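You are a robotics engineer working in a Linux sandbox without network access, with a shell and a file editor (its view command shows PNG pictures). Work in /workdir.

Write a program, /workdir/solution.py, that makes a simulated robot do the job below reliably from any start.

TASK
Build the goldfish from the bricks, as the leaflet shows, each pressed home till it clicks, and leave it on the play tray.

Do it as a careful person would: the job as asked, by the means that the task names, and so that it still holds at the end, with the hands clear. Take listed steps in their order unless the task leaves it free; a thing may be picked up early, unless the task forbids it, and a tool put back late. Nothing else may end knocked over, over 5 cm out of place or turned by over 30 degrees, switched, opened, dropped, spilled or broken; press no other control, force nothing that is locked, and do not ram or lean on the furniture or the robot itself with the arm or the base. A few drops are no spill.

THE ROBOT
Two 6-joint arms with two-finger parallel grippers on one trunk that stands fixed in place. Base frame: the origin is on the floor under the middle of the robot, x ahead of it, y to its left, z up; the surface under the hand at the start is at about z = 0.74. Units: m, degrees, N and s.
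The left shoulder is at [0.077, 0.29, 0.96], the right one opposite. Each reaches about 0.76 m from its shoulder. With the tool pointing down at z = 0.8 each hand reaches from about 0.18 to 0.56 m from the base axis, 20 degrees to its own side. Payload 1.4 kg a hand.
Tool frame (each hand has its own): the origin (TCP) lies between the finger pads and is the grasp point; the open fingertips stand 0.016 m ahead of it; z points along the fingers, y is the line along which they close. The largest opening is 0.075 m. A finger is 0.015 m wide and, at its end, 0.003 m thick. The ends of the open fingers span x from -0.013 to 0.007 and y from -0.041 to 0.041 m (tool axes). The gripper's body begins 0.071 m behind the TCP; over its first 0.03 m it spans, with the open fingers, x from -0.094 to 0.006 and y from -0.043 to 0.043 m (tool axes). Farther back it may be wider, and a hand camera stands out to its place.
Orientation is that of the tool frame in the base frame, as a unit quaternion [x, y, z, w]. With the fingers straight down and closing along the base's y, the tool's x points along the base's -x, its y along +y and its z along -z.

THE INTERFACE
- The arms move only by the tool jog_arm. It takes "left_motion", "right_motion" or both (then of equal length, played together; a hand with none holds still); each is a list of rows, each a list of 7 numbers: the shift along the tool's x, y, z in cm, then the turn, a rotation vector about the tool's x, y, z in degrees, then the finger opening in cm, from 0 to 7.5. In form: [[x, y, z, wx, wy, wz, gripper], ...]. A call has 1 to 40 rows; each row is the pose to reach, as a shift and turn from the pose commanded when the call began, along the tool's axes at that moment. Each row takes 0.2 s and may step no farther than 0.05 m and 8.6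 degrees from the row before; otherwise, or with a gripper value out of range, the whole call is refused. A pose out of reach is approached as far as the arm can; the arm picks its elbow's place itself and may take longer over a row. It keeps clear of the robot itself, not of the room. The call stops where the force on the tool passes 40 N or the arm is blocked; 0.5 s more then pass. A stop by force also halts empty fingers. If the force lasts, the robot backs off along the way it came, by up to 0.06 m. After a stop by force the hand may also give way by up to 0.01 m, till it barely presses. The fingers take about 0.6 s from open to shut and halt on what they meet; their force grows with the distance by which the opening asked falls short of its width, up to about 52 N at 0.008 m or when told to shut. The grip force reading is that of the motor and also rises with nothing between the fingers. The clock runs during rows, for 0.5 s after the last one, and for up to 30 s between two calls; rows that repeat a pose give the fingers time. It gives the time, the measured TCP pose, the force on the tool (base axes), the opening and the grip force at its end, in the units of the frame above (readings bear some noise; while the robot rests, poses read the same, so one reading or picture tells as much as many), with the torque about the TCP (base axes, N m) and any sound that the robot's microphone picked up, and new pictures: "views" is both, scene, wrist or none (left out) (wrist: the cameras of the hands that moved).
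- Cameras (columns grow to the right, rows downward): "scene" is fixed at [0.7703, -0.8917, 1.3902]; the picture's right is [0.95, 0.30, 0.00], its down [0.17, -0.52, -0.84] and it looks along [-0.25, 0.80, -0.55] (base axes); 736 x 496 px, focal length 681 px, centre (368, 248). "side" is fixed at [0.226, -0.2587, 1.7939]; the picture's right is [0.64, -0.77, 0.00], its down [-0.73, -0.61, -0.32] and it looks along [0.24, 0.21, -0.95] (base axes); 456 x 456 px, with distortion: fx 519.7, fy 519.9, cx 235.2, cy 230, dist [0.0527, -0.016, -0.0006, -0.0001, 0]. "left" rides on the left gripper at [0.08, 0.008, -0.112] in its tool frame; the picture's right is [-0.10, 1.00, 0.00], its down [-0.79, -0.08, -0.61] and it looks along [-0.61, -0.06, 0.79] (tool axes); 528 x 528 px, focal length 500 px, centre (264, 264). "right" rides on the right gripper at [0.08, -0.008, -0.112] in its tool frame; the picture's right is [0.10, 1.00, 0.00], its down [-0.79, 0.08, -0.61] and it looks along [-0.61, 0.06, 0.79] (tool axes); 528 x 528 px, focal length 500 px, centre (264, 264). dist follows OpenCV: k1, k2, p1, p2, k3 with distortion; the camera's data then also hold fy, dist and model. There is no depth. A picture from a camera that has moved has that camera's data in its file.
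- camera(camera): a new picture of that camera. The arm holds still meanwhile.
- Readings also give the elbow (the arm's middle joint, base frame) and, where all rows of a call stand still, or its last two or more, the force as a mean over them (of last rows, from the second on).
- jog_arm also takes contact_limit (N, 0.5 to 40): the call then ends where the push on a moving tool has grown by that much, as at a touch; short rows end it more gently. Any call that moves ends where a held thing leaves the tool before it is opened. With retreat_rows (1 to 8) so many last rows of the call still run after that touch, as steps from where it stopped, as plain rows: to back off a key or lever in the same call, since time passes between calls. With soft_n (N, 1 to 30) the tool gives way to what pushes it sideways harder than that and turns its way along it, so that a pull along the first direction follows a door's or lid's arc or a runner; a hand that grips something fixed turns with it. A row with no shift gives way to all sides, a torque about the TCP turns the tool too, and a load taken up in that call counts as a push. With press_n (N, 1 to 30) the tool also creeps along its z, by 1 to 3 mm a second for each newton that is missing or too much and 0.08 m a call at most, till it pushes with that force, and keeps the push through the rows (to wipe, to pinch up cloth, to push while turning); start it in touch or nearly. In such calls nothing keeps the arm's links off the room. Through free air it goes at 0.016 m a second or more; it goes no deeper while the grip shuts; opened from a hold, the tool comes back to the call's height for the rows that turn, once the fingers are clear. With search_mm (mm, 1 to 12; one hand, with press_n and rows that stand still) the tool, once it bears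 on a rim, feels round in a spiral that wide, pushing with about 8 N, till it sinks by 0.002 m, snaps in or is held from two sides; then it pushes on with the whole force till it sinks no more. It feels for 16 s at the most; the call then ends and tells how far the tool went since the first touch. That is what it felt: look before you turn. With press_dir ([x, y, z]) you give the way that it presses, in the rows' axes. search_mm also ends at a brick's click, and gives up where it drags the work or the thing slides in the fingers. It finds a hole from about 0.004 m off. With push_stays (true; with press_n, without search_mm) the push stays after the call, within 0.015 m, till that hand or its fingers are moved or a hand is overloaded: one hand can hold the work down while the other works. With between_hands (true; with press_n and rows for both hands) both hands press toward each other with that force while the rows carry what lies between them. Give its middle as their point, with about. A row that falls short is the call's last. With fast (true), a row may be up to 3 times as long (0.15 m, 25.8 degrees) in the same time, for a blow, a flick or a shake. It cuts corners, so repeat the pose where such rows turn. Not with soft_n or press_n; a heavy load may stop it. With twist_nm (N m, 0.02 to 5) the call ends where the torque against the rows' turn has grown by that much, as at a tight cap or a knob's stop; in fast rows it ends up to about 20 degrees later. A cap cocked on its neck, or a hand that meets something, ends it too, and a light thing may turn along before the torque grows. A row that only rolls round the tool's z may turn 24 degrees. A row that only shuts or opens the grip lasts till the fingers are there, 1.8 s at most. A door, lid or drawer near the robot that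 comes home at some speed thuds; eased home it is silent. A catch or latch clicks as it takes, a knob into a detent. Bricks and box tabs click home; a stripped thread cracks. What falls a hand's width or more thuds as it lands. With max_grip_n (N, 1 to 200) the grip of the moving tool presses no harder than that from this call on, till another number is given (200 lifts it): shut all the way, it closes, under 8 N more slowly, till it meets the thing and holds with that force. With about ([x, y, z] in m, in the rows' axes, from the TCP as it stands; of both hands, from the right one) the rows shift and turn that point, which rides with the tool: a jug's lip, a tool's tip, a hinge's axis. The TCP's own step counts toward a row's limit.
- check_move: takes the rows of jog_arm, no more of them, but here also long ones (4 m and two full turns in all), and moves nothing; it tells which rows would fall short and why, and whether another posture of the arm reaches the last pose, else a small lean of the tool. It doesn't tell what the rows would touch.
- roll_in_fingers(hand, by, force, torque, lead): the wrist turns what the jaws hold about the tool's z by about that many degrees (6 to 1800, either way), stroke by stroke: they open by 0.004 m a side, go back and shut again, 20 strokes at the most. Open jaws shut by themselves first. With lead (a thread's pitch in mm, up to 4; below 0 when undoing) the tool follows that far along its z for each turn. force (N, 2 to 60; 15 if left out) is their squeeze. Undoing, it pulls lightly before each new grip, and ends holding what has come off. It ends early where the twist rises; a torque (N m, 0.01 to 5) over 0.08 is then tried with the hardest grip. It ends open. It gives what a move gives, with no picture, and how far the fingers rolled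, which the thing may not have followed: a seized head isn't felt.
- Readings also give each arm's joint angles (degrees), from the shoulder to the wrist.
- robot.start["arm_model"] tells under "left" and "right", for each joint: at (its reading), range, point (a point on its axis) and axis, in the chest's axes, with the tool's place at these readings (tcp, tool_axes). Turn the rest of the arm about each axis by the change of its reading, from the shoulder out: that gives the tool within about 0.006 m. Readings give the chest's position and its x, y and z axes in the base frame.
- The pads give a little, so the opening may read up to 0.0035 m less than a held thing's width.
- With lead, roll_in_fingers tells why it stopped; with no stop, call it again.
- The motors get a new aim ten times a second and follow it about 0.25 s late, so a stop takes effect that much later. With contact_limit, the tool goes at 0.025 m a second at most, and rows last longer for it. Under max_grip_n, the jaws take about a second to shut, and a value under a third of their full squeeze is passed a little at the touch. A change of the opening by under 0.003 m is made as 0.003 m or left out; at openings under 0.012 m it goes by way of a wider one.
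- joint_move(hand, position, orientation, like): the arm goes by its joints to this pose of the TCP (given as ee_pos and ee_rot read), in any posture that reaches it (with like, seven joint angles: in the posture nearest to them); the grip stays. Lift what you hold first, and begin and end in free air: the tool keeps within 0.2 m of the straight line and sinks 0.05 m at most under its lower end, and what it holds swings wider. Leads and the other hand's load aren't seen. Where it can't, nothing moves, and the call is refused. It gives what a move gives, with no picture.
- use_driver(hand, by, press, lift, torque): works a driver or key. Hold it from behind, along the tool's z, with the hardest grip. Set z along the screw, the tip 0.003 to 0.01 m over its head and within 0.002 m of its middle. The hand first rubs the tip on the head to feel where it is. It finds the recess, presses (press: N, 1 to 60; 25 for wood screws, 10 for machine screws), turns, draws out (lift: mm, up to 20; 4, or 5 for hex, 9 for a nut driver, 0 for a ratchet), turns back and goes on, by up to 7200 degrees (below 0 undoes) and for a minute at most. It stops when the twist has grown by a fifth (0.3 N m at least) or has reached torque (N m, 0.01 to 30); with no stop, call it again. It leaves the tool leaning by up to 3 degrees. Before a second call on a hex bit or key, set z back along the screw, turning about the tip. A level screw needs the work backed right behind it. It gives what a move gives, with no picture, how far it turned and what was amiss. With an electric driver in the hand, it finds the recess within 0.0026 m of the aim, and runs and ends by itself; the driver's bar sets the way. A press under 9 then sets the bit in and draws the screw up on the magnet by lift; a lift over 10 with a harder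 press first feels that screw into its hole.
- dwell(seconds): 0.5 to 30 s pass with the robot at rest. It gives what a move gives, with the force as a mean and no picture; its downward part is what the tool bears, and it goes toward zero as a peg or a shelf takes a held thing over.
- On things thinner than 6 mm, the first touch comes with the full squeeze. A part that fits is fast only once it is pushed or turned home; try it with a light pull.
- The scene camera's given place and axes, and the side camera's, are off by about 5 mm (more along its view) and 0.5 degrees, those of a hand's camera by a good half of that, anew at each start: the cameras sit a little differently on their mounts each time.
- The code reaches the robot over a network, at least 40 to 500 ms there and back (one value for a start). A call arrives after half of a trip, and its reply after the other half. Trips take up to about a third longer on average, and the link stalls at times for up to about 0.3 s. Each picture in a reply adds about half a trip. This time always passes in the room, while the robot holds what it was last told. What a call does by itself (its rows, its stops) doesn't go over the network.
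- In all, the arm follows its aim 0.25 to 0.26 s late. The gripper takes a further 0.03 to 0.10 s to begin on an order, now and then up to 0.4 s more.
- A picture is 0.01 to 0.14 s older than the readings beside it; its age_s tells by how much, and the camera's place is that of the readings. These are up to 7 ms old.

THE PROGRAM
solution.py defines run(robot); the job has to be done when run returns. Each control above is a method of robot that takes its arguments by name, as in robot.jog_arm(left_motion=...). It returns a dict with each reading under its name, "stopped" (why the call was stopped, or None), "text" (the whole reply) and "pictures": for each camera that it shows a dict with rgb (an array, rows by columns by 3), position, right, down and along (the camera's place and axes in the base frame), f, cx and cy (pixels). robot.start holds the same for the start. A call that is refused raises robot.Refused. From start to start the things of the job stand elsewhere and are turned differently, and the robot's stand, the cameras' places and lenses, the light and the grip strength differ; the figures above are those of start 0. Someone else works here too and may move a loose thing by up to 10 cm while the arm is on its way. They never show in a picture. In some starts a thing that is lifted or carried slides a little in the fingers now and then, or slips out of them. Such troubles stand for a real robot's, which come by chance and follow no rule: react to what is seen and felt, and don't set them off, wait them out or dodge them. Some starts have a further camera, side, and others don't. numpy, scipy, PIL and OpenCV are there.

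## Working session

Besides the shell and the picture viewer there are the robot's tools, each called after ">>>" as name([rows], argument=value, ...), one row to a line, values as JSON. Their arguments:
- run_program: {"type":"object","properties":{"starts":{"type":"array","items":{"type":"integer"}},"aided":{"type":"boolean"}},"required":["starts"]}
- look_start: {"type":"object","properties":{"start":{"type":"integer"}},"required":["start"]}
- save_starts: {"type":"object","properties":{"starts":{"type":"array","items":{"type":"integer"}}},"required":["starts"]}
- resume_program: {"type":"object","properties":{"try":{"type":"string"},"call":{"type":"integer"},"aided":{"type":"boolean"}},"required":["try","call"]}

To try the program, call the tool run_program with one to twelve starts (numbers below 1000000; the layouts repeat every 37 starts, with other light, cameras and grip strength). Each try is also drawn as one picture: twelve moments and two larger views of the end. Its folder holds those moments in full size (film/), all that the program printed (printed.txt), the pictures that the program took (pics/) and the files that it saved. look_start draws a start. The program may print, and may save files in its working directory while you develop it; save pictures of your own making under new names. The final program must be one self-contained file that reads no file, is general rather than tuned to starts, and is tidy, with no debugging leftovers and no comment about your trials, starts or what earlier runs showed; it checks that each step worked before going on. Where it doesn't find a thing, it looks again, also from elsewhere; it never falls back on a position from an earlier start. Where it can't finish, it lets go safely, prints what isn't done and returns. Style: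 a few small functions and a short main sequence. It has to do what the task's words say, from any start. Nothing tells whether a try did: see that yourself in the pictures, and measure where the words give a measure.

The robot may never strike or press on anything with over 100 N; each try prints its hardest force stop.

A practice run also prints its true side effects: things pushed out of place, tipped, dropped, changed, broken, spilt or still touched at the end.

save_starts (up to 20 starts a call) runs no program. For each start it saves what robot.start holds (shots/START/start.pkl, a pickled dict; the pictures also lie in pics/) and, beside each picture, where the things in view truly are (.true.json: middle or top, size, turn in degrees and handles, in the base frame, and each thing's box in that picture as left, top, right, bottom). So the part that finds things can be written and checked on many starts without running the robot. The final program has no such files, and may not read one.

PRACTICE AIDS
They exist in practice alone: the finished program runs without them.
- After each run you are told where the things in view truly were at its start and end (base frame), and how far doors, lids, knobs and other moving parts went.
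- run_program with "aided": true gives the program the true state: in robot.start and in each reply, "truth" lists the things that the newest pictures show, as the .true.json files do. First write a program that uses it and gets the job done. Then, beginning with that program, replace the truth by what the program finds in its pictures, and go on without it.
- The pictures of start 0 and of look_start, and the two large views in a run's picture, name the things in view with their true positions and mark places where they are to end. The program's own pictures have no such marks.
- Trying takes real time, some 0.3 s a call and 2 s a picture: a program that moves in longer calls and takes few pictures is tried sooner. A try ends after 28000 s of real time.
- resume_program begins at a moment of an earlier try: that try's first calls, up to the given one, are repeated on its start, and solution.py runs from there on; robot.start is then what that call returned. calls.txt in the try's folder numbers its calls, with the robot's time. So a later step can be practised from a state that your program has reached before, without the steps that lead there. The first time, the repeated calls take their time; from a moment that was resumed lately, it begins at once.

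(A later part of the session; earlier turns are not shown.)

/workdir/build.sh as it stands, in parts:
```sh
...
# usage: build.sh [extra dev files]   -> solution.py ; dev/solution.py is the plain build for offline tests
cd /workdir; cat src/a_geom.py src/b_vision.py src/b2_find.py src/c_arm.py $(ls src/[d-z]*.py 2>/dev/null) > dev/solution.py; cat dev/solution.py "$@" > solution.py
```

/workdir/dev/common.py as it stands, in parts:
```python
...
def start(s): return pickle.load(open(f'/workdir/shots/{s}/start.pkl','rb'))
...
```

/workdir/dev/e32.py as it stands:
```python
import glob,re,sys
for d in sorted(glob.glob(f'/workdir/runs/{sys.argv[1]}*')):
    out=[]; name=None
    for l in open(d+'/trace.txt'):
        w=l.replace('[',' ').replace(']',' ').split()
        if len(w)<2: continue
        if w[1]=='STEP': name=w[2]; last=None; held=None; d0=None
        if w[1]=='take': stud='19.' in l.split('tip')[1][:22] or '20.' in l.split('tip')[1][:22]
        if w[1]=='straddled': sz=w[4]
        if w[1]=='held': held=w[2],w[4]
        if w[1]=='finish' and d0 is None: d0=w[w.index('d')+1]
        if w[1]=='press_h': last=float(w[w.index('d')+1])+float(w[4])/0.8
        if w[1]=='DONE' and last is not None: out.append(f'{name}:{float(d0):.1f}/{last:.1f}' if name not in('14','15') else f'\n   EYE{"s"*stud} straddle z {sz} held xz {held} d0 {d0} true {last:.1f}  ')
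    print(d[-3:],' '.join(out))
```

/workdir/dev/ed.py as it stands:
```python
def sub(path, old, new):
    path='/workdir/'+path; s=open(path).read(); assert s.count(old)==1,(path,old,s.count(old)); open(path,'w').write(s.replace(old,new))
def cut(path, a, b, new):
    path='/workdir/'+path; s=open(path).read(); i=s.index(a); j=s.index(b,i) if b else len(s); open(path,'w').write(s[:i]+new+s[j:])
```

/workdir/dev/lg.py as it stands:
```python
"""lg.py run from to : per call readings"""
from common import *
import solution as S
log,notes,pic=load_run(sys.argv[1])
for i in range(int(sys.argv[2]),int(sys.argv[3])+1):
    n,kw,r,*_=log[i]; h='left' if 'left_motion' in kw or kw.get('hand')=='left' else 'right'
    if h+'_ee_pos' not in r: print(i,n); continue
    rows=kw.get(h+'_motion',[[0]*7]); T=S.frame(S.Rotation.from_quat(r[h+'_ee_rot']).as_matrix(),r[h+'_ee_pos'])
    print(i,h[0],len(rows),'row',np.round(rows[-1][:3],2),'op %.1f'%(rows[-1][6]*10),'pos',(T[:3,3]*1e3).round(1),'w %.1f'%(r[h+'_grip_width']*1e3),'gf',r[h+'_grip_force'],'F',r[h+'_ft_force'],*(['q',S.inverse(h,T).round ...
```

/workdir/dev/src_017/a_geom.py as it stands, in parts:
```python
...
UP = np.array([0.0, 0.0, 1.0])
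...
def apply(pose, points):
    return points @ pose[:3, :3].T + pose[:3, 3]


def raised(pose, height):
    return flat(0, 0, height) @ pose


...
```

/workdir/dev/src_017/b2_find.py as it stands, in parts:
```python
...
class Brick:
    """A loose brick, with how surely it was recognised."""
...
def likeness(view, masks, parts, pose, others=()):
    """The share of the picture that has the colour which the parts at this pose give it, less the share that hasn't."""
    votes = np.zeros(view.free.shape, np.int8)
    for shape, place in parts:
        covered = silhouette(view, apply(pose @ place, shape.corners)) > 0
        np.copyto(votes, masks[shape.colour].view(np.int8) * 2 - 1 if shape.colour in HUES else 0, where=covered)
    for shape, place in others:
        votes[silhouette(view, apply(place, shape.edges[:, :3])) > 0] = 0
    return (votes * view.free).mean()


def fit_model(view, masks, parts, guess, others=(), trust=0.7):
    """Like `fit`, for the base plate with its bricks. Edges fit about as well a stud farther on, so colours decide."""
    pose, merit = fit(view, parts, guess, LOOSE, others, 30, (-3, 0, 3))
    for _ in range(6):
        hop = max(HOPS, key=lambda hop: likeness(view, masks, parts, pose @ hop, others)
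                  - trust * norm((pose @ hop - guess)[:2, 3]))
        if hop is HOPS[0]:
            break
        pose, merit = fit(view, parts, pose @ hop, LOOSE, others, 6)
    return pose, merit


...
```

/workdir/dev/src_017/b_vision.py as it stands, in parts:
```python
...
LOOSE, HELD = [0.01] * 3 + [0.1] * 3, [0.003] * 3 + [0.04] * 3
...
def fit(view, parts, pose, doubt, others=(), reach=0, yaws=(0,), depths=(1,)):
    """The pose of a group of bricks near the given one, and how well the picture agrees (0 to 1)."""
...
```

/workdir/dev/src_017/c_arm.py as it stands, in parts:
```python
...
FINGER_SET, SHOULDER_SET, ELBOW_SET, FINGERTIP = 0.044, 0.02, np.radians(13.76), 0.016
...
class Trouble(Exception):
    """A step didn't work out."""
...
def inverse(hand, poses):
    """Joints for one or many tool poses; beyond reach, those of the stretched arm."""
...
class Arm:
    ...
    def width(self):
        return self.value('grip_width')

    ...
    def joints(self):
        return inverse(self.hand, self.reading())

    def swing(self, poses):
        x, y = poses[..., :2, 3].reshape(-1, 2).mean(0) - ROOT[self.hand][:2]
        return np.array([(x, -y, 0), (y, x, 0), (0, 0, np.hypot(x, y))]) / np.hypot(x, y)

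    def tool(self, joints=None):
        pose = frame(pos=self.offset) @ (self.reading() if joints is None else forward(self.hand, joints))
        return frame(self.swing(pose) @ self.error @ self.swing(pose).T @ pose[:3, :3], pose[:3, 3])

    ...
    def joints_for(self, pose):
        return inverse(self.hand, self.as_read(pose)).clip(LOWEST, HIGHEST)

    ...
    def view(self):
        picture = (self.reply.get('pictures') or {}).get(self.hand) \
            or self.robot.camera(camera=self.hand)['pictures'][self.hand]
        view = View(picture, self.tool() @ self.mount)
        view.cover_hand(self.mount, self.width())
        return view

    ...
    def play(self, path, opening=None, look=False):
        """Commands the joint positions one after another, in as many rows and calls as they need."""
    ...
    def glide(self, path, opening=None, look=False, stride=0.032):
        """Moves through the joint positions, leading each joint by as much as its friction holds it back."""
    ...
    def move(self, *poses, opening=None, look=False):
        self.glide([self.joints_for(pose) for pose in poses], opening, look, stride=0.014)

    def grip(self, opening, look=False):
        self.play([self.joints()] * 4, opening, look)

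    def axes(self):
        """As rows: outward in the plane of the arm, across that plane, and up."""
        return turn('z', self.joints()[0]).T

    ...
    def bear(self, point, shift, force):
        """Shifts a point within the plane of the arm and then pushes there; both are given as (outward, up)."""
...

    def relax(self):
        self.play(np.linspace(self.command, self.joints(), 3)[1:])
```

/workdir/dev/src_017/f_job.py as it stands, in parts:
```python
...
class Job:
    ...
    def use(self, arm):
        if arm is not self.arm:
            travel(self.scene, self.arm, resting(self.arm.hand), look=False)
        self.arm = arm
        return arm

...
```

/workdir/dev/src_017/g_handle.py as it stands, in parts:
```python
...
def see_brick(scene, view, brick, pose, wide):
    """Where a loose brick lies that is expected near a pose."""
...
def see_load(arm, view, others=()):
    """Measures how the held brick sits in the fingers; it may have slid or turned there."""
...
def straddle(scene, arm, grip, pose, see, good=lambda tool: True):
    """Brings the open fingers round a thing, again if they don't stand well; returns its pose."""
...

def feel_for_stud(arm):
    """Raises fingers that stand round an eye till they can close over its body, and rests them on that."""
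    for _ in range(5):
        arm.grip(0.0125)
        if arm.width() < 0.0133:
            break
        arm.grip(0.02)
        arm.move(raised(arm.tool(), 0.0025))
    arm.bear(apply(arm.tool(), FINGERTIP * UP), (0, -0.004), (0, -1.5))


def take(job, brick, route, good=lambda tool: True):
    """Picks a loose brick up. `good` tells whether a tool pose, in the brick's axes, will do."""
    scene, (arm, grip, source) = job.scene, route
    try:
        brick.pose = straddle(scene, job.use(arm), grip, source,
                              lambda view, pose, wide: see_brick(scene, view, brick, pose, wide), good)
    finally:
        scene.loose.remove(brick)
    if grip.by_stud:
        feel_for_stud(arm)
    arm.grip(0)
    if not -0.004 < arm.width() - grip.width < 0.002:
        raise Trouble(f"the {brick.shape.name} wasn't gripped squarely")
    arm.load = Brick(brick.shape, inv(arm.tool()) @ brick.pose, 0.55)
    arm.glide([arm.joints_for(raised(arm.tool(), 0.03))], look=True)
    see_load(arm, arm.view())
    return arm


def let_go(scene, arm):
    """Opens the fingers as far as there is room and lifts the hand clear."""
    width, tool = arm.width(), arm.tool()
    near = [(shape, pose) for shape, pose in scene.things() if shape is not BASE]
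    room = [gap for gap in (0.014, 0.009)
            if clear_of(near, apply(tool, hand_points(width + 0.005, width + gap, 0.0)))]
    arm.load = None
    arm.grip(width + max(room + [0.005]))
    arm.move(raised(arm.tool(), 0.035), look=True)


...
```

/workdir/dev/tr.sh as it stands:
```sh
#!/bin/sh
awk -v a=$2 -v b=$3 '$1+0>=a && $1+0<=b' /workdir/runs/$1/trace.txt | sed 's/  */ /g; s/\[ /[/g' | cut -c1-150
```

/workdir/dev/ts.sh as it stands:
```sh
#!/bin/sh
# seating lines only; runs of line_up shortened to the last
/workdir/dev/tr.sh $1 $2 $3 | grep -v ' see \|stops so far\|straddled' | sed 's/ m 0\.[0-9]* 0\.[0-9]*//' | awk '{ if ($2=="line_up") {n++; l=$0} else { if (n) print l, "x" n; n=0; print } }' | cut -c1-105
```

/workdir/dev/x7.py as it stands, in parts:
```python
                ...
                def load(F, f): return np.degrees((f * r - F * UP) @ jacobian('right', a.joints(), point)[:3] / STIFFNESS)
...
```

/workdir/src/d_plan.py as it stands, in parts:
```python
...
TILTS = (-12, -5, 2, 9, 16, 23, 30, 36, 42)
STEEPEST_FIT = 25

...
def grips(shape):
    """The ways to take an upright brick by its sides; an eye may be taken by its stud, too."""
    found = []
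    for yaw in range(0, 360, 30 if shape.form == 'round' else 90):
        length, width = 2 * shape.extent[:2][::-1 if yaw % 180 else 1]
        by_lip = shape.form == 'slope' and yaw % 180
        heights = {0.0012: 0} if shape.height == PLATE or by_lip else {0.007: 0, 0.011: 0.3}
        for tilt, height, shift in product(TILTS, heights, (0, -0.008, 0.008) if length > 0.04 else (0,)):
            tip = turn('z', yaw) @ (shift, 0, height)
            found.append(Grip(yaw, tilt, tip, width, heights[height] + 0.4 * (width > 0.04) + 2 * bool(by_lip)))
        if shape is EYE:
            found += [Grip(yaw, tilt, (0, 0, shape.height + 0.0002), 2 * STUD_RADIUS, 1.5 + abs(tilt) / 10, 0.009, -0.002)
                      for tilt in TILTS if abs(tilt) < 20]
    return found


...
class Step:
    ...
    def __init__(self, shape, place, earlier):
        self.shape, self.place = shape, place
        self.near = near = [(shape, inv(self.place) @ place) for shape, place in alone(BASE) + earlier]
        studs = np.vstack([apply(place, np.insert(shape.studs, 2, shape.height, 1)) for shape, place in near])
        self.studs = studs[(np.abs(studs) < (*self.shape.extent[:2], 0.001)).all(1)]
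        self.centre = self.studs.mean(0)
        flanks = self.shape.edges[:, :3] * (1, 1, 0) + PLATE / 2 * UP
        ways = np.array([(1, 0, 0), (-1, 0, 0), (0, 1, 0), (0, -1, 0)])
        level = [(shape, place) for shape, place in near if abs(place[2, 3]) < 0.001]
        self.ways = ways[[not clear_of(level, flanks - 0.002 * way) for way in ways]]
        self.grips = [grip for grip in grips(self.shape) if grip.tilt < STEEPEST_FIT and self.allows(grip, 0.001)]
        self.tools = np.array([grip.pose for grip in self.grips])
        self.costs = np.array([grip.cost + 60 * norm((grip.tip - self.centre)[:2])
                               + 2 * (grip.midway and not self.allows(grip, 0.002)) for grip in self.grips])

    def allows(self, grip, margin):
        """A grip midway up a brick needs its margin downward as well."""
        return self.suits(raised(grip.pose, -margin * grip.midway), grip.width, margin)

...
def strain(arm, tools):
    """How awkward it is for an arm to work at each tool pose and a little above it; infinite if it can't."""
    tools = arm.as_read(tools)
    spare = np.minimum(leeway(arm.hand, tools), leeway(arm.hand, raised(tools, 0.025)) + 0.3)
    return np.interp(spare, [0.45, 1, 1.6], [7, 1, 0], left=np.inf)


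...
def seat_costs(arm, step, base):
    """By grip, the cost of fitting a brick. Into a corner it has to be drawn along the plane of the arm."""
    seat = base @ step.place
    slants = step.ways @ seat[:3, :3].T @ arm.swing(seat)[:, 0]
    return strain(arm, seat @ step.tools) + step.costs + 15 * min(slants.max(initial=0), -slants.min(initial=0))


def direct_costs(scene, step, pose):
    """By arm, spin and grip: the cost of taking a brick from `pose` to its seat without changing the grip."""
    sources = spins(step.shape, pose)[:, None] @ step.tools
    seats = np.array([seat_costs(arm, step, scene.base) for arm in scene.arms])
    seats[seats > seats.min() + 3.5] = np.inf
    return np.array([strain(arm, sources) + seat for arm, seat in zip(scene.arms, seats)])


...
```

```bash
cd /workdir/dev && ./ts.sh 017_start413 88 135; echo; ./ts.sh 017_start412 142 162; echo;  ./ts.sh 017_start409 257 292
```

```text
88 DONE 3 unclicked 0 merit 0.58 clock 222.1 real 411
88 STEP 4 white 2x4 plate
88 take white 2x4 plate right yaw -180 tilt 16 tip [8. -0. 2.85] at [525.1 -259.6 744. -92.5 0. ]
94 load [0.75 -1.19 0.36 0.92 -0.32 -0.02] 0.5
94 held [0.87 0.13 -0.43 0.43 -1. 0.04] 0.5 0.0307
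95 level right [2.61 1.16 0.11] [-0.58 -6.47 -1.95] [518.6 -27.9 744. -94.9 0. ]
95 finish [2.77 -3.48 26.54 26.46 -0.64 0.27] d -0.42 F 0.7
96 come_ne [-4.71 -2.51 9.46 9.33 -0.03 0.49] d -0.42 F 0.7
96 attempt aim 0.0 away [-0.57 -0.82 -0. ] side -1 q [30. 64. 47. 58. 12. -54.]
100 line_up [-0.49 -0.18 14.6 14.34 0.01 0.84] d -0.42 F 1.1 x4
101 load [0.55 0. 0.68 0.11 0.6 0.25] 0.49
101 draw_in [-0.44 -0.25 6.11 5.72 0.27 1.4 ] d -0.42 F 5.7
102 draw_in [-0.45 -0.28 6.09 5.7 0.29 1.34] d -0.42 F 3.5
103 draw_in [2.02 -0.42 6.15 5.7 0.26 1.56] d -0.42 F 2.2
104 back_of [1.4 -0.82 12.86 12.43 0.18 1.47] d -0.98 F -0.3
105 come_ne [-4.75 -4.55 9.33 9.2 -0.39 0.45] d -0.98 F 0.3
105 attempt aim 0.0 away [-0.58 -0.82 -0. ] side -1 q [30. 65. 46. 60. 11. -54.]
109 line_up [-4.33 0.07 9.7 9.39 -0.14 1.27] d -0.98 F 1.3 x4
110 draw_in [-0.78 -0.07 7.11 6.77 -0.16 1.31] d -0.98 F 4.2
111 back_of [-0.14 -0.15 13.2 12.84 -0.19 1.34] d -0.98 F -0.9
112 come_ne [-8.39 -3.21 5.72 5.45 0.26 0.97] d -0.98 F 1.8
112 attempt aim 0.0 away [-0.57 -0.82 -0. ] side -1 q [30. 65. 46. 60. 11. -54.]
120 line_up [-1.63 -0.08 8.06 7.68 0.02 1.27] d -0.98 F 0.0 x8
121 draw_in [-0.95 -0.07 6.4 5.94 0.19 1.52] d -0.98 F 4.9
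122 back_of [2.9 -0.31 19.15 18.55 0.06 1.94] d -0.98 F -0.4
123 come_ne [-2.98 -4.07 12.93 12.91 -0.01 0.15] d -0.98 F 1.3
123 attempt aim 0.4 away [-0.57 -0.82 -0. ] side -1 q [30. 65. 45. 60. 11. -54.]
128 line_up [-1.72 0.76 10.43 10.07 0.19 1.16] d -0.98 F -0.5 x5
129 draw_in [-1.13 0.8 6.34 5.97 0.28 1.25] d -0.98 F 6.4
130 back_of [-3.02 0.41 15.13 14.75 0.23 1.2 ] d -1.53 F -0.5
131 come_ne [-3.25 -2.76 14.86 14.77 0.07 0.32] d -1.53 F 1.0
131 attempt aim -0.4 away [-0.57 -0.82 -0. ] side -1 q [30. 65. 45. 60. 11. -54.]
133 line_up [-2.83 -0.58 10.28 10.07 0.11 0.81] d -1.53 F 0.5 x2
134 draw_in [-3.93 -0.5 6.33 6.11 0.04 1.07] d -1.53 F 5.1
135 back_of [-5.25 -0.46 13.99 13.79 -0.02 1.46] d -1.65 F 0.4

142 DONE 7 unclicked 0 merit 0.64 clock 397.8 real 731
142 STEP 8 orange 2x4 plate
142 take orange 2x4 plate right yaw -180 tilt -12 tip [-8. 0. 2.45] at [487.4 -258.4 744. 100.9 0. ]
147 load [-0.39 0.05 0.54 0.83 0.51 -0.26] 0.6
147 held [-0.27 -0. -1.2 0.52 -0.14 -0.33] 0.6 0.0307
148 level right [1.01 3.12 -2.79] [0.2 -7.26 -3.87] [523.4 46.3 744. 92.9 0. ]
148 finish [4.15 -2.68 28.22 28.02 -1.11 0.72] d -0.02 F 0.0
149 come_ne [-5.68 0.58 4.43 4.27 0.4 0.69] d -0.02 F 0.0
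149 attempt aim 0.0 away [-0.37 -0.93 0. ] side -1 q [25. 61. 53. 60. 11. 109.]
152 line_up [-3.5 0.14 5.95 5.93 0.41 0.26] d -0.02 F 0.7 x3
153 draw_in [-3.32 0.05 3.83 3.78 0.37 0.15] d -0.02 F 5.7
154 draw_in [-3.16 0.06 3.98 3.86 0.45 0.48] d -0.14 F 3.3
155 draw_in [-1.37 0.1 4.02 3.85 0.46 0.62] d -0.25 F 2.9
156 draw_in [-0.92 0.09 3.93 3.75 0.44 0.67] d -0.29 F 2.3
157 draw_in [-0.1 0.05 2.97 2.78 0.09 0.7 ] d -0.29 F 6.0
158 load [0.54 -0. 1.76 0.04 -4.74 0.14] 0.63
158 press_h [0.03 0.1 1.44 0.19 0.19 4.37] d -0.29 F 21.2
159 find_model None 0.0
159 load [0.58 -0.02 2.31 0.47 -5.16 0.07] 0.63
159 press_h [0.12 -1.93 2.31 0.34 -0.06 6.55] d -0.29 F 25.7
160 find_model None 0.0
160 TROUBLE in see_model the base plate isn't where it was
160 RECOVER
162 find_model [528.5 83.5 731. -86.1 1.2] 0.13

257 DONE 11 unclicked 0 merit 0.59 clock 773.1 real 1469
257 STEP 12 red 2x2 sloped brick
257 take red 2x2 sloped brick right yaw -180 tilt 23 tip [0. 0. 9.34] at [558.2 -215.9 744. -88.2 0. ]
262 load [0.37 -0.44 0.66 -0.49 0.33 -0.26] 0.58
262 held [0.18 -0.17 -1.22 -0.52 -1.42 0.13] 0.58 0.0308
263 level right [0.38 0.3 -1.34] [-0.11 -5.36 -1.6 ] [483.2 -34. 744. -77.9 0. ]
263 finish [-6.53 -5.28 33.62 33.45 -0.62 0.89] d 0.09 F -0.4
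264 come_ne [2.95 3.84 13.7 13.64 0.03 0.3 ] d 0.09 F 0.8
264 attempt aim 0.0 away [0.41 0.91 0. ] side 1 q [36. 60. 46. 63. 22. -65.]
270 line_up [2.13 0.09 8.16 7.94 -0.31 1.15] d 0.09 F 1.5 x6
271 draw_in [2.74 0.15 4.12 3.89 -0.33 1.34] d 0.09 F 2.8
272 draw_in [2.71 0.08 4.22 3.97 -0.43 1.5 ] d -0.01 F 6.1
273 draw_in [2.64 0.09 4.38 4.1 -0.43 1.91] d -0.05 F 5.8
274 draw_in [1.8 -0.05 4.54 4.23 -0.4 2.17] d -0.05 F 5.3
275 draw_in [0.9 0.17 4.38 4.06 -0.4 2.36] d 0.12 F 4.8
276 draw_in [0.87 0.17 4.42 4.08 -0.39 2.47] d 0.12 F 5.1
277 heard: click
277 find_model None 0.0
277 press_h [-0.61 1.4 -0.65 -0.85 1.17 1.1 ] d 0.12 F 17.0
278 press_h [-0.53 1.41 -0.63 -0.68 0.89 0.36] d 0.12 F 21.3
279 heard: pop
279 press_h [-0.49 1.46 -0.63 -0.66 0.81 0.22] d 0.12 F 26.9
280 press_h [-0.43 1.47 -0.54 -0.56 0.68 0.26] d 0.12 F 29.8
282 back_of [0.33 0.98 -0.31 -0.47 0.15 1.02] d 0.12 F -2.0
283 finish [0.32 1.03 -0.37 -0.51 0.22 0.86] d 0.12 F -0.2
284 heard: click, pop, click
284 find_model None 0.0
284 press_h [1.05 0.9 -0.75 -0.71 -0.19 0.11] d 0.12 F 31.1
287 find_model None 0.0
287 TROUBLE in see_model the base plate isn't where it was
287 RECOVER
290 find_model [477.5 -41.1 743.2 -78.1 1. ] 0.55
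290 level right [0.69 -0.64 -1.33] [-0.11 -5.36 -1.58] [479.4 -39.4 744. -78.1 0. ]
290 plate [479.4 -39.4 744. -78.1 0. ]
290 STEP 13 red 2x2 sloped brick
290 DONE 12 unclicked 0 merit 0.55 clock 865.4 real 1667
290 STEP 13 white 1x2 brick
290 take white 1x2 brick right yaw -270 tilt 23 tip [0. 0. 13.34] at [635.8 -307.3 744. -88.4 0. ]
```

```bash
cd /workdir/dev && cat > e40.py <<'E'
import glob,sys,numpy as np
for d in sorted(glob.glob(f'/workdir/runs/{sys.argv[1]}*')):
    out=[]; seq=[]; hand=None
    def flush():
        global seq
        s=np.array(seq); seq=[]
        if len(s)>1:
            do,da=s[-1,0]-s[0,0],s[-1,1]-s[0,1]
            da-= (s[-1,3]-s[0,3])*0.6*np.sin(np.radians(q[5]))*-1
            if abs(do)>2: out.append('%s%s:%.2f(%.0f,%d)'%(name,hand,da/do,do,q[4]))
    for l in open(d+'/trace.txt'):
        w=l.replace('[',' ').replace(']',' ').split()
        if len(w)<2: continue
        if w[1]=='STEP': flush(); name=w[2]
        if w[1]=='take': hand='L' if ' left ' in l else 'R'
        if w[1]=='attempt': q=[float(x) for x in w[-6:]]
        if w[1] in('come_ne','line_up'): seq=[[float(w[2]),float(w[3]),float(w[5]),float(w[w.index('d')+1])]]
        if w[1]=='draw_in' and seq and (abs(float(w[2]))>0.6): seq.append([float(w[2]),float(w[3]),float(w[5]),float(w[w.index('d')+1])])
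        if w[1] in('press_h','back_of'): flush()
    print(d[-3:],' '.join(out))
E
python e40.py 017; python e40.py 016
```

```text
t29 1R:0.00(5,-7) 3R:-0.00(5,-3) 4L:-0.02(3,-16) 5L:-0.02(6,-14) 10R:0.08(3,11) 12L:-0.05(-3,-20) 13L:0.17(7,-24)
408 1L:0.01(3,12) 4L:0.00(2,-22) 5L:-0.02(3,-20) 7L:0.00(3,-16) 10L:-0.03(3,-7) 14L:0.01(-5,-4) 17L:-0.08(-5,9)
409 6L:0.07(-4,-12) 7L:-0.22(3,-14) 7L:0.08(2,-14) 9R:0.01(3,16) 10L:-0.08(4,-8) 13R:-0.21(5,24) 13R:-0.11(5,24) 14R:-0.18(4,23) 14R:-0.17(6,23) 14R:-0.24(4,23) 14R:-0.19(4,23)
412 1L:0.03(4,2) 2L:0.05(5,8) 3L:0.01(3,13) 4L:-0.00(3,-21) 5R:0.16(3,-13) 8R:-0.08(3,11)
413 2R:0.01(6,12) 4R:-0.10(3,12) 4R:-0.04(4,11) 4R:-0.01(4,7) 4R:-0.03(5,6) 4R:-0.15(4,7) 6R:0.08(3,12) 7R:-0.03(3,19) 10L:-0.01(7,-18) 14R:-0.07(2,7) 15R:-0.04(2,-5) 16R:-0.09(8,18) 16R:-0.10(4,18) 16R:0.00(7,18)
415 1L:-0.06(3,-7) 1L:0.02(7,-6) 3L:0.02(2,15) 6R:-0.01(2,14) 7R:-0.00(3,16) 10L:0.09(3,-8)
420 2R:-0.01(5,10) 7R:-0.01(4,11) 10R:-0.01(5,17) 12R:-0.18(5,24) 13L:-0.01(2,-19)
425 1L:0.02(5,4) 2L:0.02(5,-16) 3R:0.04(5,-7) 5R:0.05(3,-7) 6L:-0.04(3,-22) 7L:0.02(3,-19) 10R:0.02(3,23) 12R:-0.02(4,6) 14L:0.11(3,-6)
427 
430 
431 5L:-0.00(7,-14) 8L:-0.01(3,-14) 12R:0.03(-2,11)
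443 1R:0.03(7,11)
370 5R:0.01(4,13) 8R:-0.02(3,25) 8R:0.03(2,26) 9R:-0.01(-3,10) 12R:0.02(3,10) 14L:0.16(4,-17)
371 1L:0.02(3,-22) 2L:0.07(2,-8) 3L:0.02(2,-7) 5L:-0.00(2,-15) 6L:-1.95(-7,-7) 8L:-0.00(4,-22) 9L:-0.04(-5,-16) 9L:-0.05(-4,-15) 9L:0.29(-4,-26) 9L:0.22(-5,-28) 9L:-0.02(-3,-28) 12L:0.01(5,-7) 12L:-0.05(4,-7)
373 3R:-0.07(2,-6) 4L:-0.01(-2,-9) 5L:-0.01(3,-9) 7R:-0.03(4,9) 10L:-0.01(3,-12) 12L:0.18(5,-9) 13L:-0.00(-3,-1) 14L:0.03(-2,-3)
375 
378 2L:0.03(5,12) 5L:0.00(5,-6) 6R:-0.02(5,13) 9L:0.02(-3,-5) 11R:0.04(3,20) 12L:-0.00(3,-4)
383 1R:-0.01(7,11) 2R:-0.01(6,10) 3R:-0.04(3,11) 4L:-0.01(3,-10) 5L:0.00(4,-16) 7R:1.69(8,11) 10R:0.00(2,13) 16R:-0.10(10,22) 17L:-0.04(5,-17)
390 1R:0.02(2,7) 2R:0.04(4,6) 5L:0.01(2,8) 6R:0.79(-12,3) 7R:0.68(16,6) 7R:0.70(15,6) 7R:0.95(11,6) 7R:0.98(11,6) 7R:1.04(10,6) 7R:-0.01(2,9) 12R:-0.13(5,18) 14L:0.04(3,-23) 15L:-0.01(3,-16) 16R:0.05(4,4)
399 2L:0.00(3,-10) 7R:1.36(9,15) 7R:0.95(13,15) 7R:0.83(14,15) 7R:1.03(12,15) 7R:1.23(10,15) 7R:0.92(13,15) 7R:0.92(13,15) 7R:0.03(3,9)
```

```bash
cd /workdir/dev && cat common.py | head -40; python - <<'E'
import json,glob,collections,pickle,numpy as np
c=collections.Counter()
for f in glob.glob('/workdir/shots/*/pics/*scene.true.json'):
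    j=json.load(open(f)); j=j if isinstance(j,list) else j.get('things',j)
    for t in j: c[t['name'] if isinstance(t,dict) else t]+=1
print(c)
P=[]
for d in sorted(glob.glob('/workdir/shots/*/start.pkl')):
    s=pickle.load(open(d,'rb')); P.append(np.r_[s['pictures']['scene']['position'],s['left_ee_pos'],s['right_ee_pos']])
P=np.array(P); np.set_printoptions(precision=2,suppress=True,linewidth=150); print(P.min(0),P.max(0)); print(P[np.argsort(P[:,0])][:,:3].T)
E
./tr.sh 017_start409 96 103; python lg.py 017_start409 97 102
```

```text
import sys; sys.path.insert(0,'/workdir/dev')
import pickle, json, glob, os, time, cv2, numpy as np
np.set_printoptions(precision=2, suppress=True, linewidth=190)
NAMES={'blue base plate':'blue 6x10 plate','light blue two-by-three brick':'light blue 2x3 brick','green round brick':'green 2x2 round brick','white two-by-four building plate':'white 2x4 plate','green round plate':'green 2x2 round plate','orange two-by-four brick':'orange 2x4 brick','orange two-by-three brick':'orange 2x3 brick','yellow two-by-four building plate':'yellow 2x4 plate','orange two-by-three building plate':'orange 2x3 plate','orange two-by-four building plate':'orange 2x4 plate','orange two-by-two brick':'orange 2x2 brick','orange two-by-two sloped brick':'orange 2x2 sloped brick','red two-by-two sloped brick':'red 2x2 sloped brick','white one-by-two brick':'white 1x2 brick','black round brick':'black 1x1 round brick'}
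def start(s): return pickle.load(open(f'/workdir/shots/{s}/start.pkl','rb'))
def truth(s):
    T={}
    for f in glob.glob(f'/workdir/shots/{s}/pics/*.true.json'):
        for t in json.load(open(f))['things']: T[NAMES.get(t['name'],t['name'])]=t
    return T
SHOTS=sorted(int(d) for d in os.listdir('/workdir/shots'))
def sheet(tiles,n,path='/workdir/dev/v.png'):
    tiles=list(tiles); tiles+=[tiles[0]*0]*(-len(tiles)%n)
    cv2.imwrite(path,np.vstack([np.hstack(tiles[i:i+n]) for i in range(0,len(tiles),n)])[...,::-1])
def load_run(d):
    """log, notes and a function that gives call i's picture of a camera"""
    d=glob.glob(f'/workdir/runs/{d}')[0]
    log,notes=pickle.load(open(d+'/log.pkl','rb')); index={}
    for f in sorted(glob.glob(d+'/pics/*.json')):
        j=json.load(open(f))
        if 'position' in j: index[(f.split('_')[-1][:-5],tuple(j['position']),j.get('age_s'))]=f[:-5]+'.png'
    def pic(i,c):
        p=dict(log[i][2]['pictures'][c]); p['rgb']=cv2.imread(index[(c,tuple(p['position']),p.get('age_s'))])[...,::-1]; return p
    return log,notes,pic
def replay(d,i):
    """view, scene and load (shape, world pose) as they were when call i's picture was first looked at"""
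    import solution as S
    log,notes,pic=load_run(d) if isinstance(d,str) else d
    st=[n for n in notes if n[0]==i and n[1]=='view'][0][2]; h=st['hand']; A=st['arms'][h]
    class R: start=log[i][2]
    arms=[S.Arm(R,x) for x in S.HANDS]
    for a in arms: B=st['arms'][a.hand]; a.error,a.mount,a.offset=B['error'],B['mount'],B.get('offset',a.offset)
    a=arms[S.HANDS.index(h)]; a.reply={**log[i][2],'pictures':{h:pic(i,h)}}
    sc=S.Scene(arms,st['tray'],st['base']); sc.loose=[S.Brick(S.LEAFLET[k][0],p,s) for k,p,s in st['loose']]; sc.merit=st.get('merit',.6)
    sc.built=S.alone(S.BASE)+(S.LEAFLET[:st['built']-1] if isinstance(st['built'],int) else [(S.LEAFLET[k][0],p) for k,p in st['built']])
    a.load=A['load'] and S.Brick(S.LEAFLET[A['load'][0]][0],*A['load'][1:])
    return a.view(),sc,a
def draw(v,items,box=None,k=2,gain=1):
    """items: (parts, pose, colour[, others])"""
    import solution as S
Counter({'play tray': 57, 'blue base plate': 57, 'light blue two-by-three brick': 57, 'green round brick': 57, 'white two-by-four building plate': 57, 'green round plate': 57, 'orange two-by-four brick': 57, 'orange two-by-three brick': 57, 'yellow two-by-four building plate': 57, 'orange two-by-three building plate': 57, 'orange two-by-four building plate': 57, 'orange two-by-two brick': 57, 'orange two-by-two sloped brick': 57, 'red two-by-two sloped brick': 57, 'white one-by-two brick': 57, 'black round brick': 57})
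[-0.04 -0.89  1.38  0.2   0.12  0.95  0.23 -0.54  0.95] [ 1.24  0.81  1.72  0.37  0.57  1.03  0.37 -0.08  1.02]
[[-0.04  0.08  0.08  0.13  0.14  0.15  0.16  0.17  0.17  0.2   0.23  0.23  0.23  0.24  0.24  0.24  0.25  0.25  0.25  0.26  0.27  0.27  0.29  0.29
   0.31  0.32  0.32  0.33  0.34  0.34  0.35  0.36  0.38  0.39  0.42  0.43  0.46  0.52  0.53  0.66  0.71  0.75  0.77  0.78  0.81  0.94  0.97  0.98
   1.    1.03  1.04  1.16  1.17  1.17  1.19  1.22  1.24]
 [ 0.3  -0.43 -0.48 -0.49 -0.48 -0.57 -0.48 -0.49  0.46 -0.51 -0.55 -0.45 -0.52 -0.61 -0.45 -0.52 -0.52  0.68  0.52  0.51 -0.55 -0.69  0.69  0.69
   0.62  0.6  -0.63  0.78  0.53 -0.71  0.68  0.59 -0.59 -0.54 -0.52 -0.8   0.81 -0.64 -0.7  -0.56 -0.67 -0.67 -0.89  0.79  0.71  0.63  0.46  0.41
  -0.63 -0.52 -0.35 -0.01 -0.19  0.14  0.42 -0.22 -0.17]
 [ 1.68  1.62  1.68  1.65  1.71  1.59  1.69  1.72  1.64  1.65  1.63  1.66  1.66  1.6   1.66  1.66  1.66  1.58  1.64  1.66  1.67  1.59  1.62  1.59
   1.62  1.64  1.62  1.44  1.68  1.38  1.61  1.64  1.68  1.57  1.62  1.42  1.5   1.56  1.53  1.57  1.38  1.46  1.39  1.38  1.53  1.4   1.48  1.55
   1.42  1.42  1.6   1.49  1.42  1.51  1.39  1.47  1.42]]
96 line_up [0.02 -0.29 13.74 13.52 0.05 0.7 ] d 0.43 m 0.54 0.66 F 0.6
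97 line_up [-2.25 -0.3 11.17 11. 0.03 0.56] d 0.43 m 0.54 0.66 F -0.7
98 draw_in [-1.14 -0.31 4.38 4.23 0.02 0.49] d 0.43 m 0.53 0.66 F 5.0
99 draw_in [-0.02 0.22 3.1 2.96 0.06 0.49] d 0.75 m 0.53 0.66 F 1.7
100 heard: click
100 find_model [487.2 -13.6 739.6 -73.4 0.5] 0.55
100 TROUBLE in look the base plate has moved
101 TROUBLE in play the right arm was stopped: stopped in row 2 (right hand): the force on the tool passed its limit at 67 N (the readings are from af
101 RECOVER
97 r 5 row [ 0.06 -0.25 -0.3 ] op 0.0 pos [497.9 -34.9 800.4] w 30.8 gf 54.0 F [-0.7, 0.2, -0.7] P
98 r 6 row [0.68 0.83 3.16] op 0.0 pos [498.2 -35.  792.3] w 30.8 gf 54.3 F [-4.2, -1.5, 5.0] P
99 r 5 row [-0.36 -0.92 -0.74] op 0.0 pos [499.1 -33.4 791.7] w 30.8 gf 54.3 F [-3.3, -1.4, 1.7] P
100 r 5 row [1.91 4.17 7.47] op 0.0 pos [495.8 -33.7 784.4] w 30.8 gf 54.0 F [0.3, 1.3, 22.8] heard: click P
101 r 6 row [-1.91 -2.23 -8.7 ] op 35.8 pos [494.5 -36.8 771.5] w 35.7 gf 0.2 F [3.0, 1.1, -0.4] 
102 r 4 row [-0.  0. -0.] op 40.7 pos [493.  -37.  771.3] w 40.7 gf 0.0 F [1.3, 1.3, 1.4] 
```

```bash
cd /workdir/dev && (python e32.py 017; python e32.py 016; python e32.py 015) | grep EYE | cut -c1-75; cat > e41.py <<'E'
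"""apparent offset along the camera's horizontal direction at the true depth, once clicked"""
import glob,sys,numpy as np,collections
R=collections.defaultdict(list)
for d in sorted(sum([glob.glob(f'/workdir/runs/{r}*') for r in sys.argv[1:]],[])):
    click=False
    for l in open(d+'/trace.txt'):
        w=l.replace('[',' ').replace(']',' ').split()
        if len(w)<2: continue
        if w[1]=='STEP': name=int(w[2]); click=False
        if w[1]=='attempt': q=[float(x) for x in w[-6:]]
        if w[1]=='heard:': click=True
        if w[1]=='press_h' and click:
            click=False; o,a,u=map(float,w[2:5]); r=np.radians(q[5]); f=np.array([np.cos(r),-np.sin(r)])
            R[name].append((np.dot(f,(o,a))+u*.75, f[0]*a-f[1]*o))
for k in sorted(R): x=np.array(R[k]); print(k,len(x),'along %.2f +- %.2f'%(np.median(x[:,0]),1.48*np.median(abs(x[:,0]-np.median(x[:,0])))),'side %.2f +- %.2f'%(np.median(x[:,1]),1.48*np.median(abs(x[:,1]-np.median(x[:,1])))), x[:,0].round(1) if k in(13,14,15) else '')
E
python e41.py 015 016 017
```

```text
   EYEs straddle z 1.16 held xz ('4.22', '-1.17') d0 -0.38 true -1.1   
   EYEs straddle z 2.09 held xz ('-0.26', '-0.75') d0 -0.22 true -1.1   16:
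   EYE straddle z -2.12 held xz ('1.49', '-2.07') d0 -0.03 true 0.1   
   EYEs straddle z -2.1 held xz ('-4.15', '-5.77') d0 -1.2 true -1.8   16:-
   EYE straddle z 1.27 held xz ('0.9', '0.67') d0 -0.8 true -2.0  
   EYE straddle z 3.46 held xz ('0.49', '2.35') d0 -1.39 true -2.6   
   EYEs straddle z -3.45 held xz ('0.63', '-4.83') d0 0.02 true -4.2   16:-
   EYE straddle z 1.4 held xz ('1.', '0.87') d0 0.04 true -0.6  
   EYE straddle z -3.06 held xz ('0.23', '-0.3') d0 -0.79 true -1.4  
   EYE straddle z -1.24 held xz ('-1.27', '1.41') d0 -0.37 true -0.3   
   EYEs straddle z 1.32 held xz ('-0.14', '-1.56') d0 0.21 true -0.9   16:-Traceback (most recent call last):
  File "/workdir/dev/e32.py", line 13, in <module>
    if w[1]=='DONE' and last is not None: out.append(f'{name}:{float(d0):.1f}/{last:.1f}' if name not in('14','15') else f'\n   EYE{"s"*stud} straddle z {sz} held xz {held} d0 {d0} true {last:.1f}  ')
                                                               ~~~~~^^^^
TypeError: float() argument must be a string or a real number, not 'NoneType'
Traceback (most recent call last):
  File "/workdir/dev/e32.py", line 4, in <module>
    for l in open(d+'/trace.txt'):
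             ~~~~^^^^^^^^^^^^^^^^
FileNotFoundError: [Errno 2] No such file or directory: '/workdir/runs/015_start0/trace.txt'
Traceback (most recent call last):
  File "/workdir/dev/e41.py", line 6, in <module>
    for l in open(d+'/trace.txt'):
             ~~~~^^^^^^^^^^^^^^^^
FileNotFoundError: [Errno 2] No such file or directory: '/workdir/runs/015_start0/trace.txt'
```

```bash
cd /workdir/dev && python e41.py 016 017
```

```text
1 10 along 0.13 +- 0.20 side -0.06 +- 0.11 
2 9 along 0.06 +- 0.14 side 0.01 +- 0.05 
3 9 along 0.07 +- 0.09 side -0.02 +- 0.03 
4 7 along -0.08 +- 0.14 side -0.04 +- 0.06 
5 9 along 0.15 +- 0.19 side -0.01 +- 0.10 
6 8 along 0.32 +- 0.22 side -0.08 +- 0.05 
7 9 along 0.12 +- 0.13 side -0.01 +- 0.15 
8 8 along 0.29 +- 0.14 side 0.02 +- 0.08 
9 8 along 0.22 +- 0.14 side 0.08 +- 0.03 
10 5 along 0.15 +- 0.16 side 0.07 +- 0.12 
11 8 along 0.37 +- 0.22 side -0.08 +- 0.16 
12 7 along 0.37 +- 0.40 side 0.07 +- 0.31 
13 4 along 0.15 +- 0.08 side 0.06 +- 0.09 [ 0.2 -0.1  0.2  0.1]
14 7 along -0.19 +- 0.22 side -0.14 +- 0.40 [ 0.3 -0.4 -0.3 -0.2 -0.3 -0.  -0. ]
15 2 along 0.21 +- 0.04 side 0.32 +- 0.50 [0.2 0.2]
16 3 along 0.44 +- 0.14 side -0.12 +- 0.11 
17 2 along 0.30 +- 0.45 side 0.04 +- 0.06 
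```

```bash
cd /workdir/dev && cat > p20.py <<'E'
from ed import *
# arm
sub('src/c_arm.py','''    def grip(self, opening, look=False):
        self.play([self.joints()] * 4, opening, look)
''','''    def grip(self, opening):
        """Works the fingers once the arm bears on nothing; returns how wide they stand then."""
        if np.abs(self.command - self.joints()).max() > 2:
            self.relax()
        with suppress(Stopped):
            self.play([self.joints()] * 4, opening)
        return self.width()
''')
sub('src/c_arm.py','''    def relax(self):
        self.play(np.linspace(self.command, self.joints(), 3)[1:])''','''    def relax(self):
        with suppress(Stopped):
            self.play(np.linspace(self.command, self.joints(), 3)[1:])''')
# planning
sub('src/d_plan.py','''    return strain(arm, seat @ step.tools) + step.costs + 15 * min(slants.max(initial=0), -slants.min(initial=0))''',
'''    crosswise = min(slants.max(initial=0), -slants.min(initial=0))
    askew = inverse(arm.hand, seat @ step.tools)[:, 4]
    return strain(arm, seat @ step.tools) + step.costs + 15 * crosswise + (askew / 20) ** 2''')
sub('src/d_plan.py','''    return np.array([strain(arm, sources) + seat for arm, seat in zip(scene.arms, seats)])''',
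'''    fussy = 6 * np.array([grip.by_stud for grip in step.grips])  # These close best across the plane of the arm.
    return np.array([strain(arm, sources) + seat + fussy * np.abs(sources[..., :3, 1] @ arm.swing(pose)[:, 0])
                     for arm, seat in zip(scene.arms, seats)])''')
sub('src/d_plan.py','''        self.grips = [grip for grip in grips(self.shape) if grip.tilt < STEEPEST_FIT and self.allows(grip, 0.001)]''',
'''        self.grips = [grip for grip in grips(self.shape) if grip.tilt < STEEPEST_FIT
                      and norm((grip.tip - self.centre)[:2]) < LONGEST_LEVER and self.allows(grip, 0.001)]''')
sub('src/d_plan.py','STEEPEST_FIT = 25','STEEPEST_FIT, LONGEST_LEVER = 25, 0.009')
# model fit
sub('src/b2_find.py','''        pose, merit = fit(view, parts, pose @ hop, LOOSE, others, 6)
''','''        hit = fit(view, parts, pose @ hop, LOOSE, others, 6)
        if hit[1] < 0.97 * merit:
            break
        pose, merit = hit
''')
sub('src/b2_find.py','''    votes = np.zeros(view.free.shape, np.int8)
''','''    votes, masks = np.zeros(view.free.shape, np.int8), {**masks, 'light blue': masks['light blue'] | masks['blue']}
''')
# eye
cut('src/g_handle.py','def feel_for_stud','def let_go','''def feel_for_stud(arm):
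    """Centres an eye between the fingers, raises them till they can close over its body, and rests them on that."""
    start = arm.tool()
    for rise in (0.008, 0.014):
        if arm.grip(0.013) < 0.0138:
            break
        arm.grip(0.022)
        arm.move(raised(start, rise))
    out, _, up = arm.axes() @ (start - arm.tool())[:3, 3]
    arm.opening = 0.013
    arm.bear(apply(arm.tool(), FINGERTIP * UP), (out, up - 0.002), (0, -1.5))


def take(job, brick, route, good=lambda tool: True):
    """Picks a loose brick up. `good` tells whether a tool pose, in the brick's axes, will do."""
    scene, (arm, grip, source) = job.scene, route
    try:
        brick.pose = straddle(scene, job.use(arm), grip, source,
                              lambda view, pose, wide: see_brick(scene, view, brick, pose, wide), good)
    finally:
        scene.loose.remove(brick)
    if grip.by_stud:
        feel_for_stud(arm)
    if not -0.004 < arm.grip(0) - grip.width < 0.002:
        raise Trouble(f"the {brick.shape.name} wasn't gripped squarely")
    load = arm.load = Brick(brick.shape, inv(grip.pose) if grip.by_stud else inv(arm.tool()) @ brick.pose, 0.55)
    arm.glide([arm.joints_for(raised(arm.tool(), 0.03))], look=True)
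    see_load(arm, arm.view())
    if grip.by_stud:
        ray = (load.pose - arm.mount)[:3, 3]
        load.pose[:3, 3] -= ray * ((grip.pose @ load.pose)[2, 3] + 0.0004) / (grip.pose[2, :3] @ ray)
    return arm


''')
sub('src/d_plan.py','0.009, -0.002)','0.009, -0.0035)')
E
python p20.py && cd .. && ./build.sh && cd dev && timeout 500 python e13.py 2>&1 | tail -60 | cut -c1-200; cat e13.py
```

```text
0.5796363353729248
green 2x2 round brick 4 [0. 0. 0.] [] 144 [0, 30, 60, 90, 120, 150, 180, 210, 240, 270, 300, 330] tight 0 0.0
light blue 2x3 brick 6 [0. 0. 0.] [] 96 [0, 90, 180, 270] tight 0 0.0
green 2x2 round plate 4 [0. 0. 0.] [] 24 [0, 90, 180, 270] tight 0 0.0
white 2x4 plate 6 [8. 0. 0.] [[1, 0, 0]] 24 [0, 180] tight 0 0.0
orange 2x4 brick 8 [0. 0. 0.] [] 96 [0, 90, 180, 270] tight 0 0.0
orange 2x3 brick 4 [-8.  0.  0.] [[1, 0, 0]] 44 [0, 180] tight 1 0.0
yellow 2x4 plate 4 [0. 0. 0.] [] 12 [90, 270] tight 0 0.4
orange 2x4 plate 6 [8. 0. 0.] [[-1, 0, 0]] 24 [0, 180] tight 0 0.0
orange 2x3 plate 4 [-8.  0.  0.] [[1, 0, 0]] 24 [0, 180] tight 1 0.0
orange 2x2 sloped brick 4 [ 0. -0. -0.] [] 24 [0, 180] tight 0 0.0
orange 2x2 brick 4 [ 0.  0. -0.] [[1, 0, 0]] 20 [0, 180] tight 1 0.0
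red 2x2 sloped brick 4 [ 0.  0. -0.] [[-1, 0, 0]] 24 [0, 180] tight 0 0.0
white 1x2 brick 2 [ 0.  0. -0.] [[0, -1, 0]] 7 [90, 270] tight 1 0.3
black 1x1 round brick 1 [ 0.  0. -0.] [[1, 0, 0]] 35 [0, 30, 90, 150, 180, 210, 270, 330] tight 10 0.3
black 1x1 round brick 1 [ 0.  0. -0.] [[1, 0, 0], [0, 1, 0]] 16 [0, 90, 180, 270] tight 10 1.7
red 2x3 sloped brick 6 [0. 0. 0.] [] 72 [0, 180] tight 0 0.0
orange 2x2 sloped brick 4 [0. 0. 0.] [[1, 0, 0]] 20 [0, 180] tight 1 0.0
from common import *
from solution import *
SH={s.name:s for s,_ in LEAFLET}
class Rob: start=start(0)
rng=np.random.default_rng(0)
def job_of(s):
    job=Job(Rob); T=truth(s); t=T['play tray']; tray=flat(*t['top'],t['yaw']); b=T[BASE.name]
    for a in job.arms: a.error=Rotation.from_rotvec(rng.normal(0,2,3),degrees=True).as_matrix(); a.offset=rng.normal(0,.004,3)
    sc=job.scene=Scene(job.arms,flat(*t['top'],wrap(t['yaw']+90,180)-90),flat(*b['centre'][:2],TRAY_TOP,b['yaw']))
    true=[(SH[n],flat(*t['centre'][:2],TRAY_TOP,t['yaw'])) for n,t in T.items() if n in SH]+[(SH['red 2x3 sloped brick'],tray@flat(-.177,.086,0)),(EYE,tray@flat(-.18,-.108,0)),(ORANGE_SLOPE,tray@flat(-.185,.023,0))]
    sc.loose=[Brick(a,p@flat(0,0,0,180*rng.integers(2))) for a,p in true]
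    return job
if __name__=='__main__':
  if len(sys.argv)<2:
    t0=time.time(); steps=Job(Rob).steps; print(time.time()-t0)
    for st in steps: print(st.shape.name,len(st.studs),st.centre*1000,st.ways.tolist(),len(st.grips),sorted({(round(yaw_of(g.pose@flat(0,0,0,90))-90)%360) for g in st.grips}),'tight',sum(not st.suits(g.pose,g.width,.002) for g in st.grips),st.costs.min().round(1))
  for s in map(int,sys.argv[1:]):
    job=job_of(s); sc=job.scene; t0=time.time(); w=workload(sc,job.steps); b0=sc.base
    stay=min((b0@flat(0,0,0,y) for y in (0,180)),key=w)
    best=min((p@flat(0,0,0,y) for p in sc.plate_places() for y in (0,180)),key=lambda p:w(p)+60*norm((p-b0)[:2,3])); t1=time.time()
    sc.base=stay if w(stay)<w(best)+60*norm((best-b0)[:2,3])+4 else best
    out=''
    while job.left_to_do():
        st=job.next_step()
        b=min((b for b in sc.loose if b.shape is st.shape),key=lambda b:direct_costs(sc,st,b.pose).min()); r=direct_route(sc,st,b,b.pose)
        if r: a,g,_=r; out+=f' {a.hand[0]}{g.tilt}'
        else:
            r,stop=detour(sc,st,b)
            if r: a0,g0,_=r; a,g,_=direct_route(sc,st,b,stop); out+=f' [{a0.hand[0]}{g0.tilt}>{a.hand[0]}{g.tilt}]'
            else: out+=' FAIL'
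        if r:
            c=seat_costs(a,st,sc.base)[st.grips.index(g)]
            out+=f'({c:.0f})'*int(c>3.5)+'s'*g.by_stud
        sc.loose.remove(b); sc.built=sc.built+[(st.shape,st.place)]
    print(s,'w',round(w(stay)),round(w(sc.base)),sc.base[:2,3],out,round(t1-t0),round(time.time()-t1),flush=True)
```

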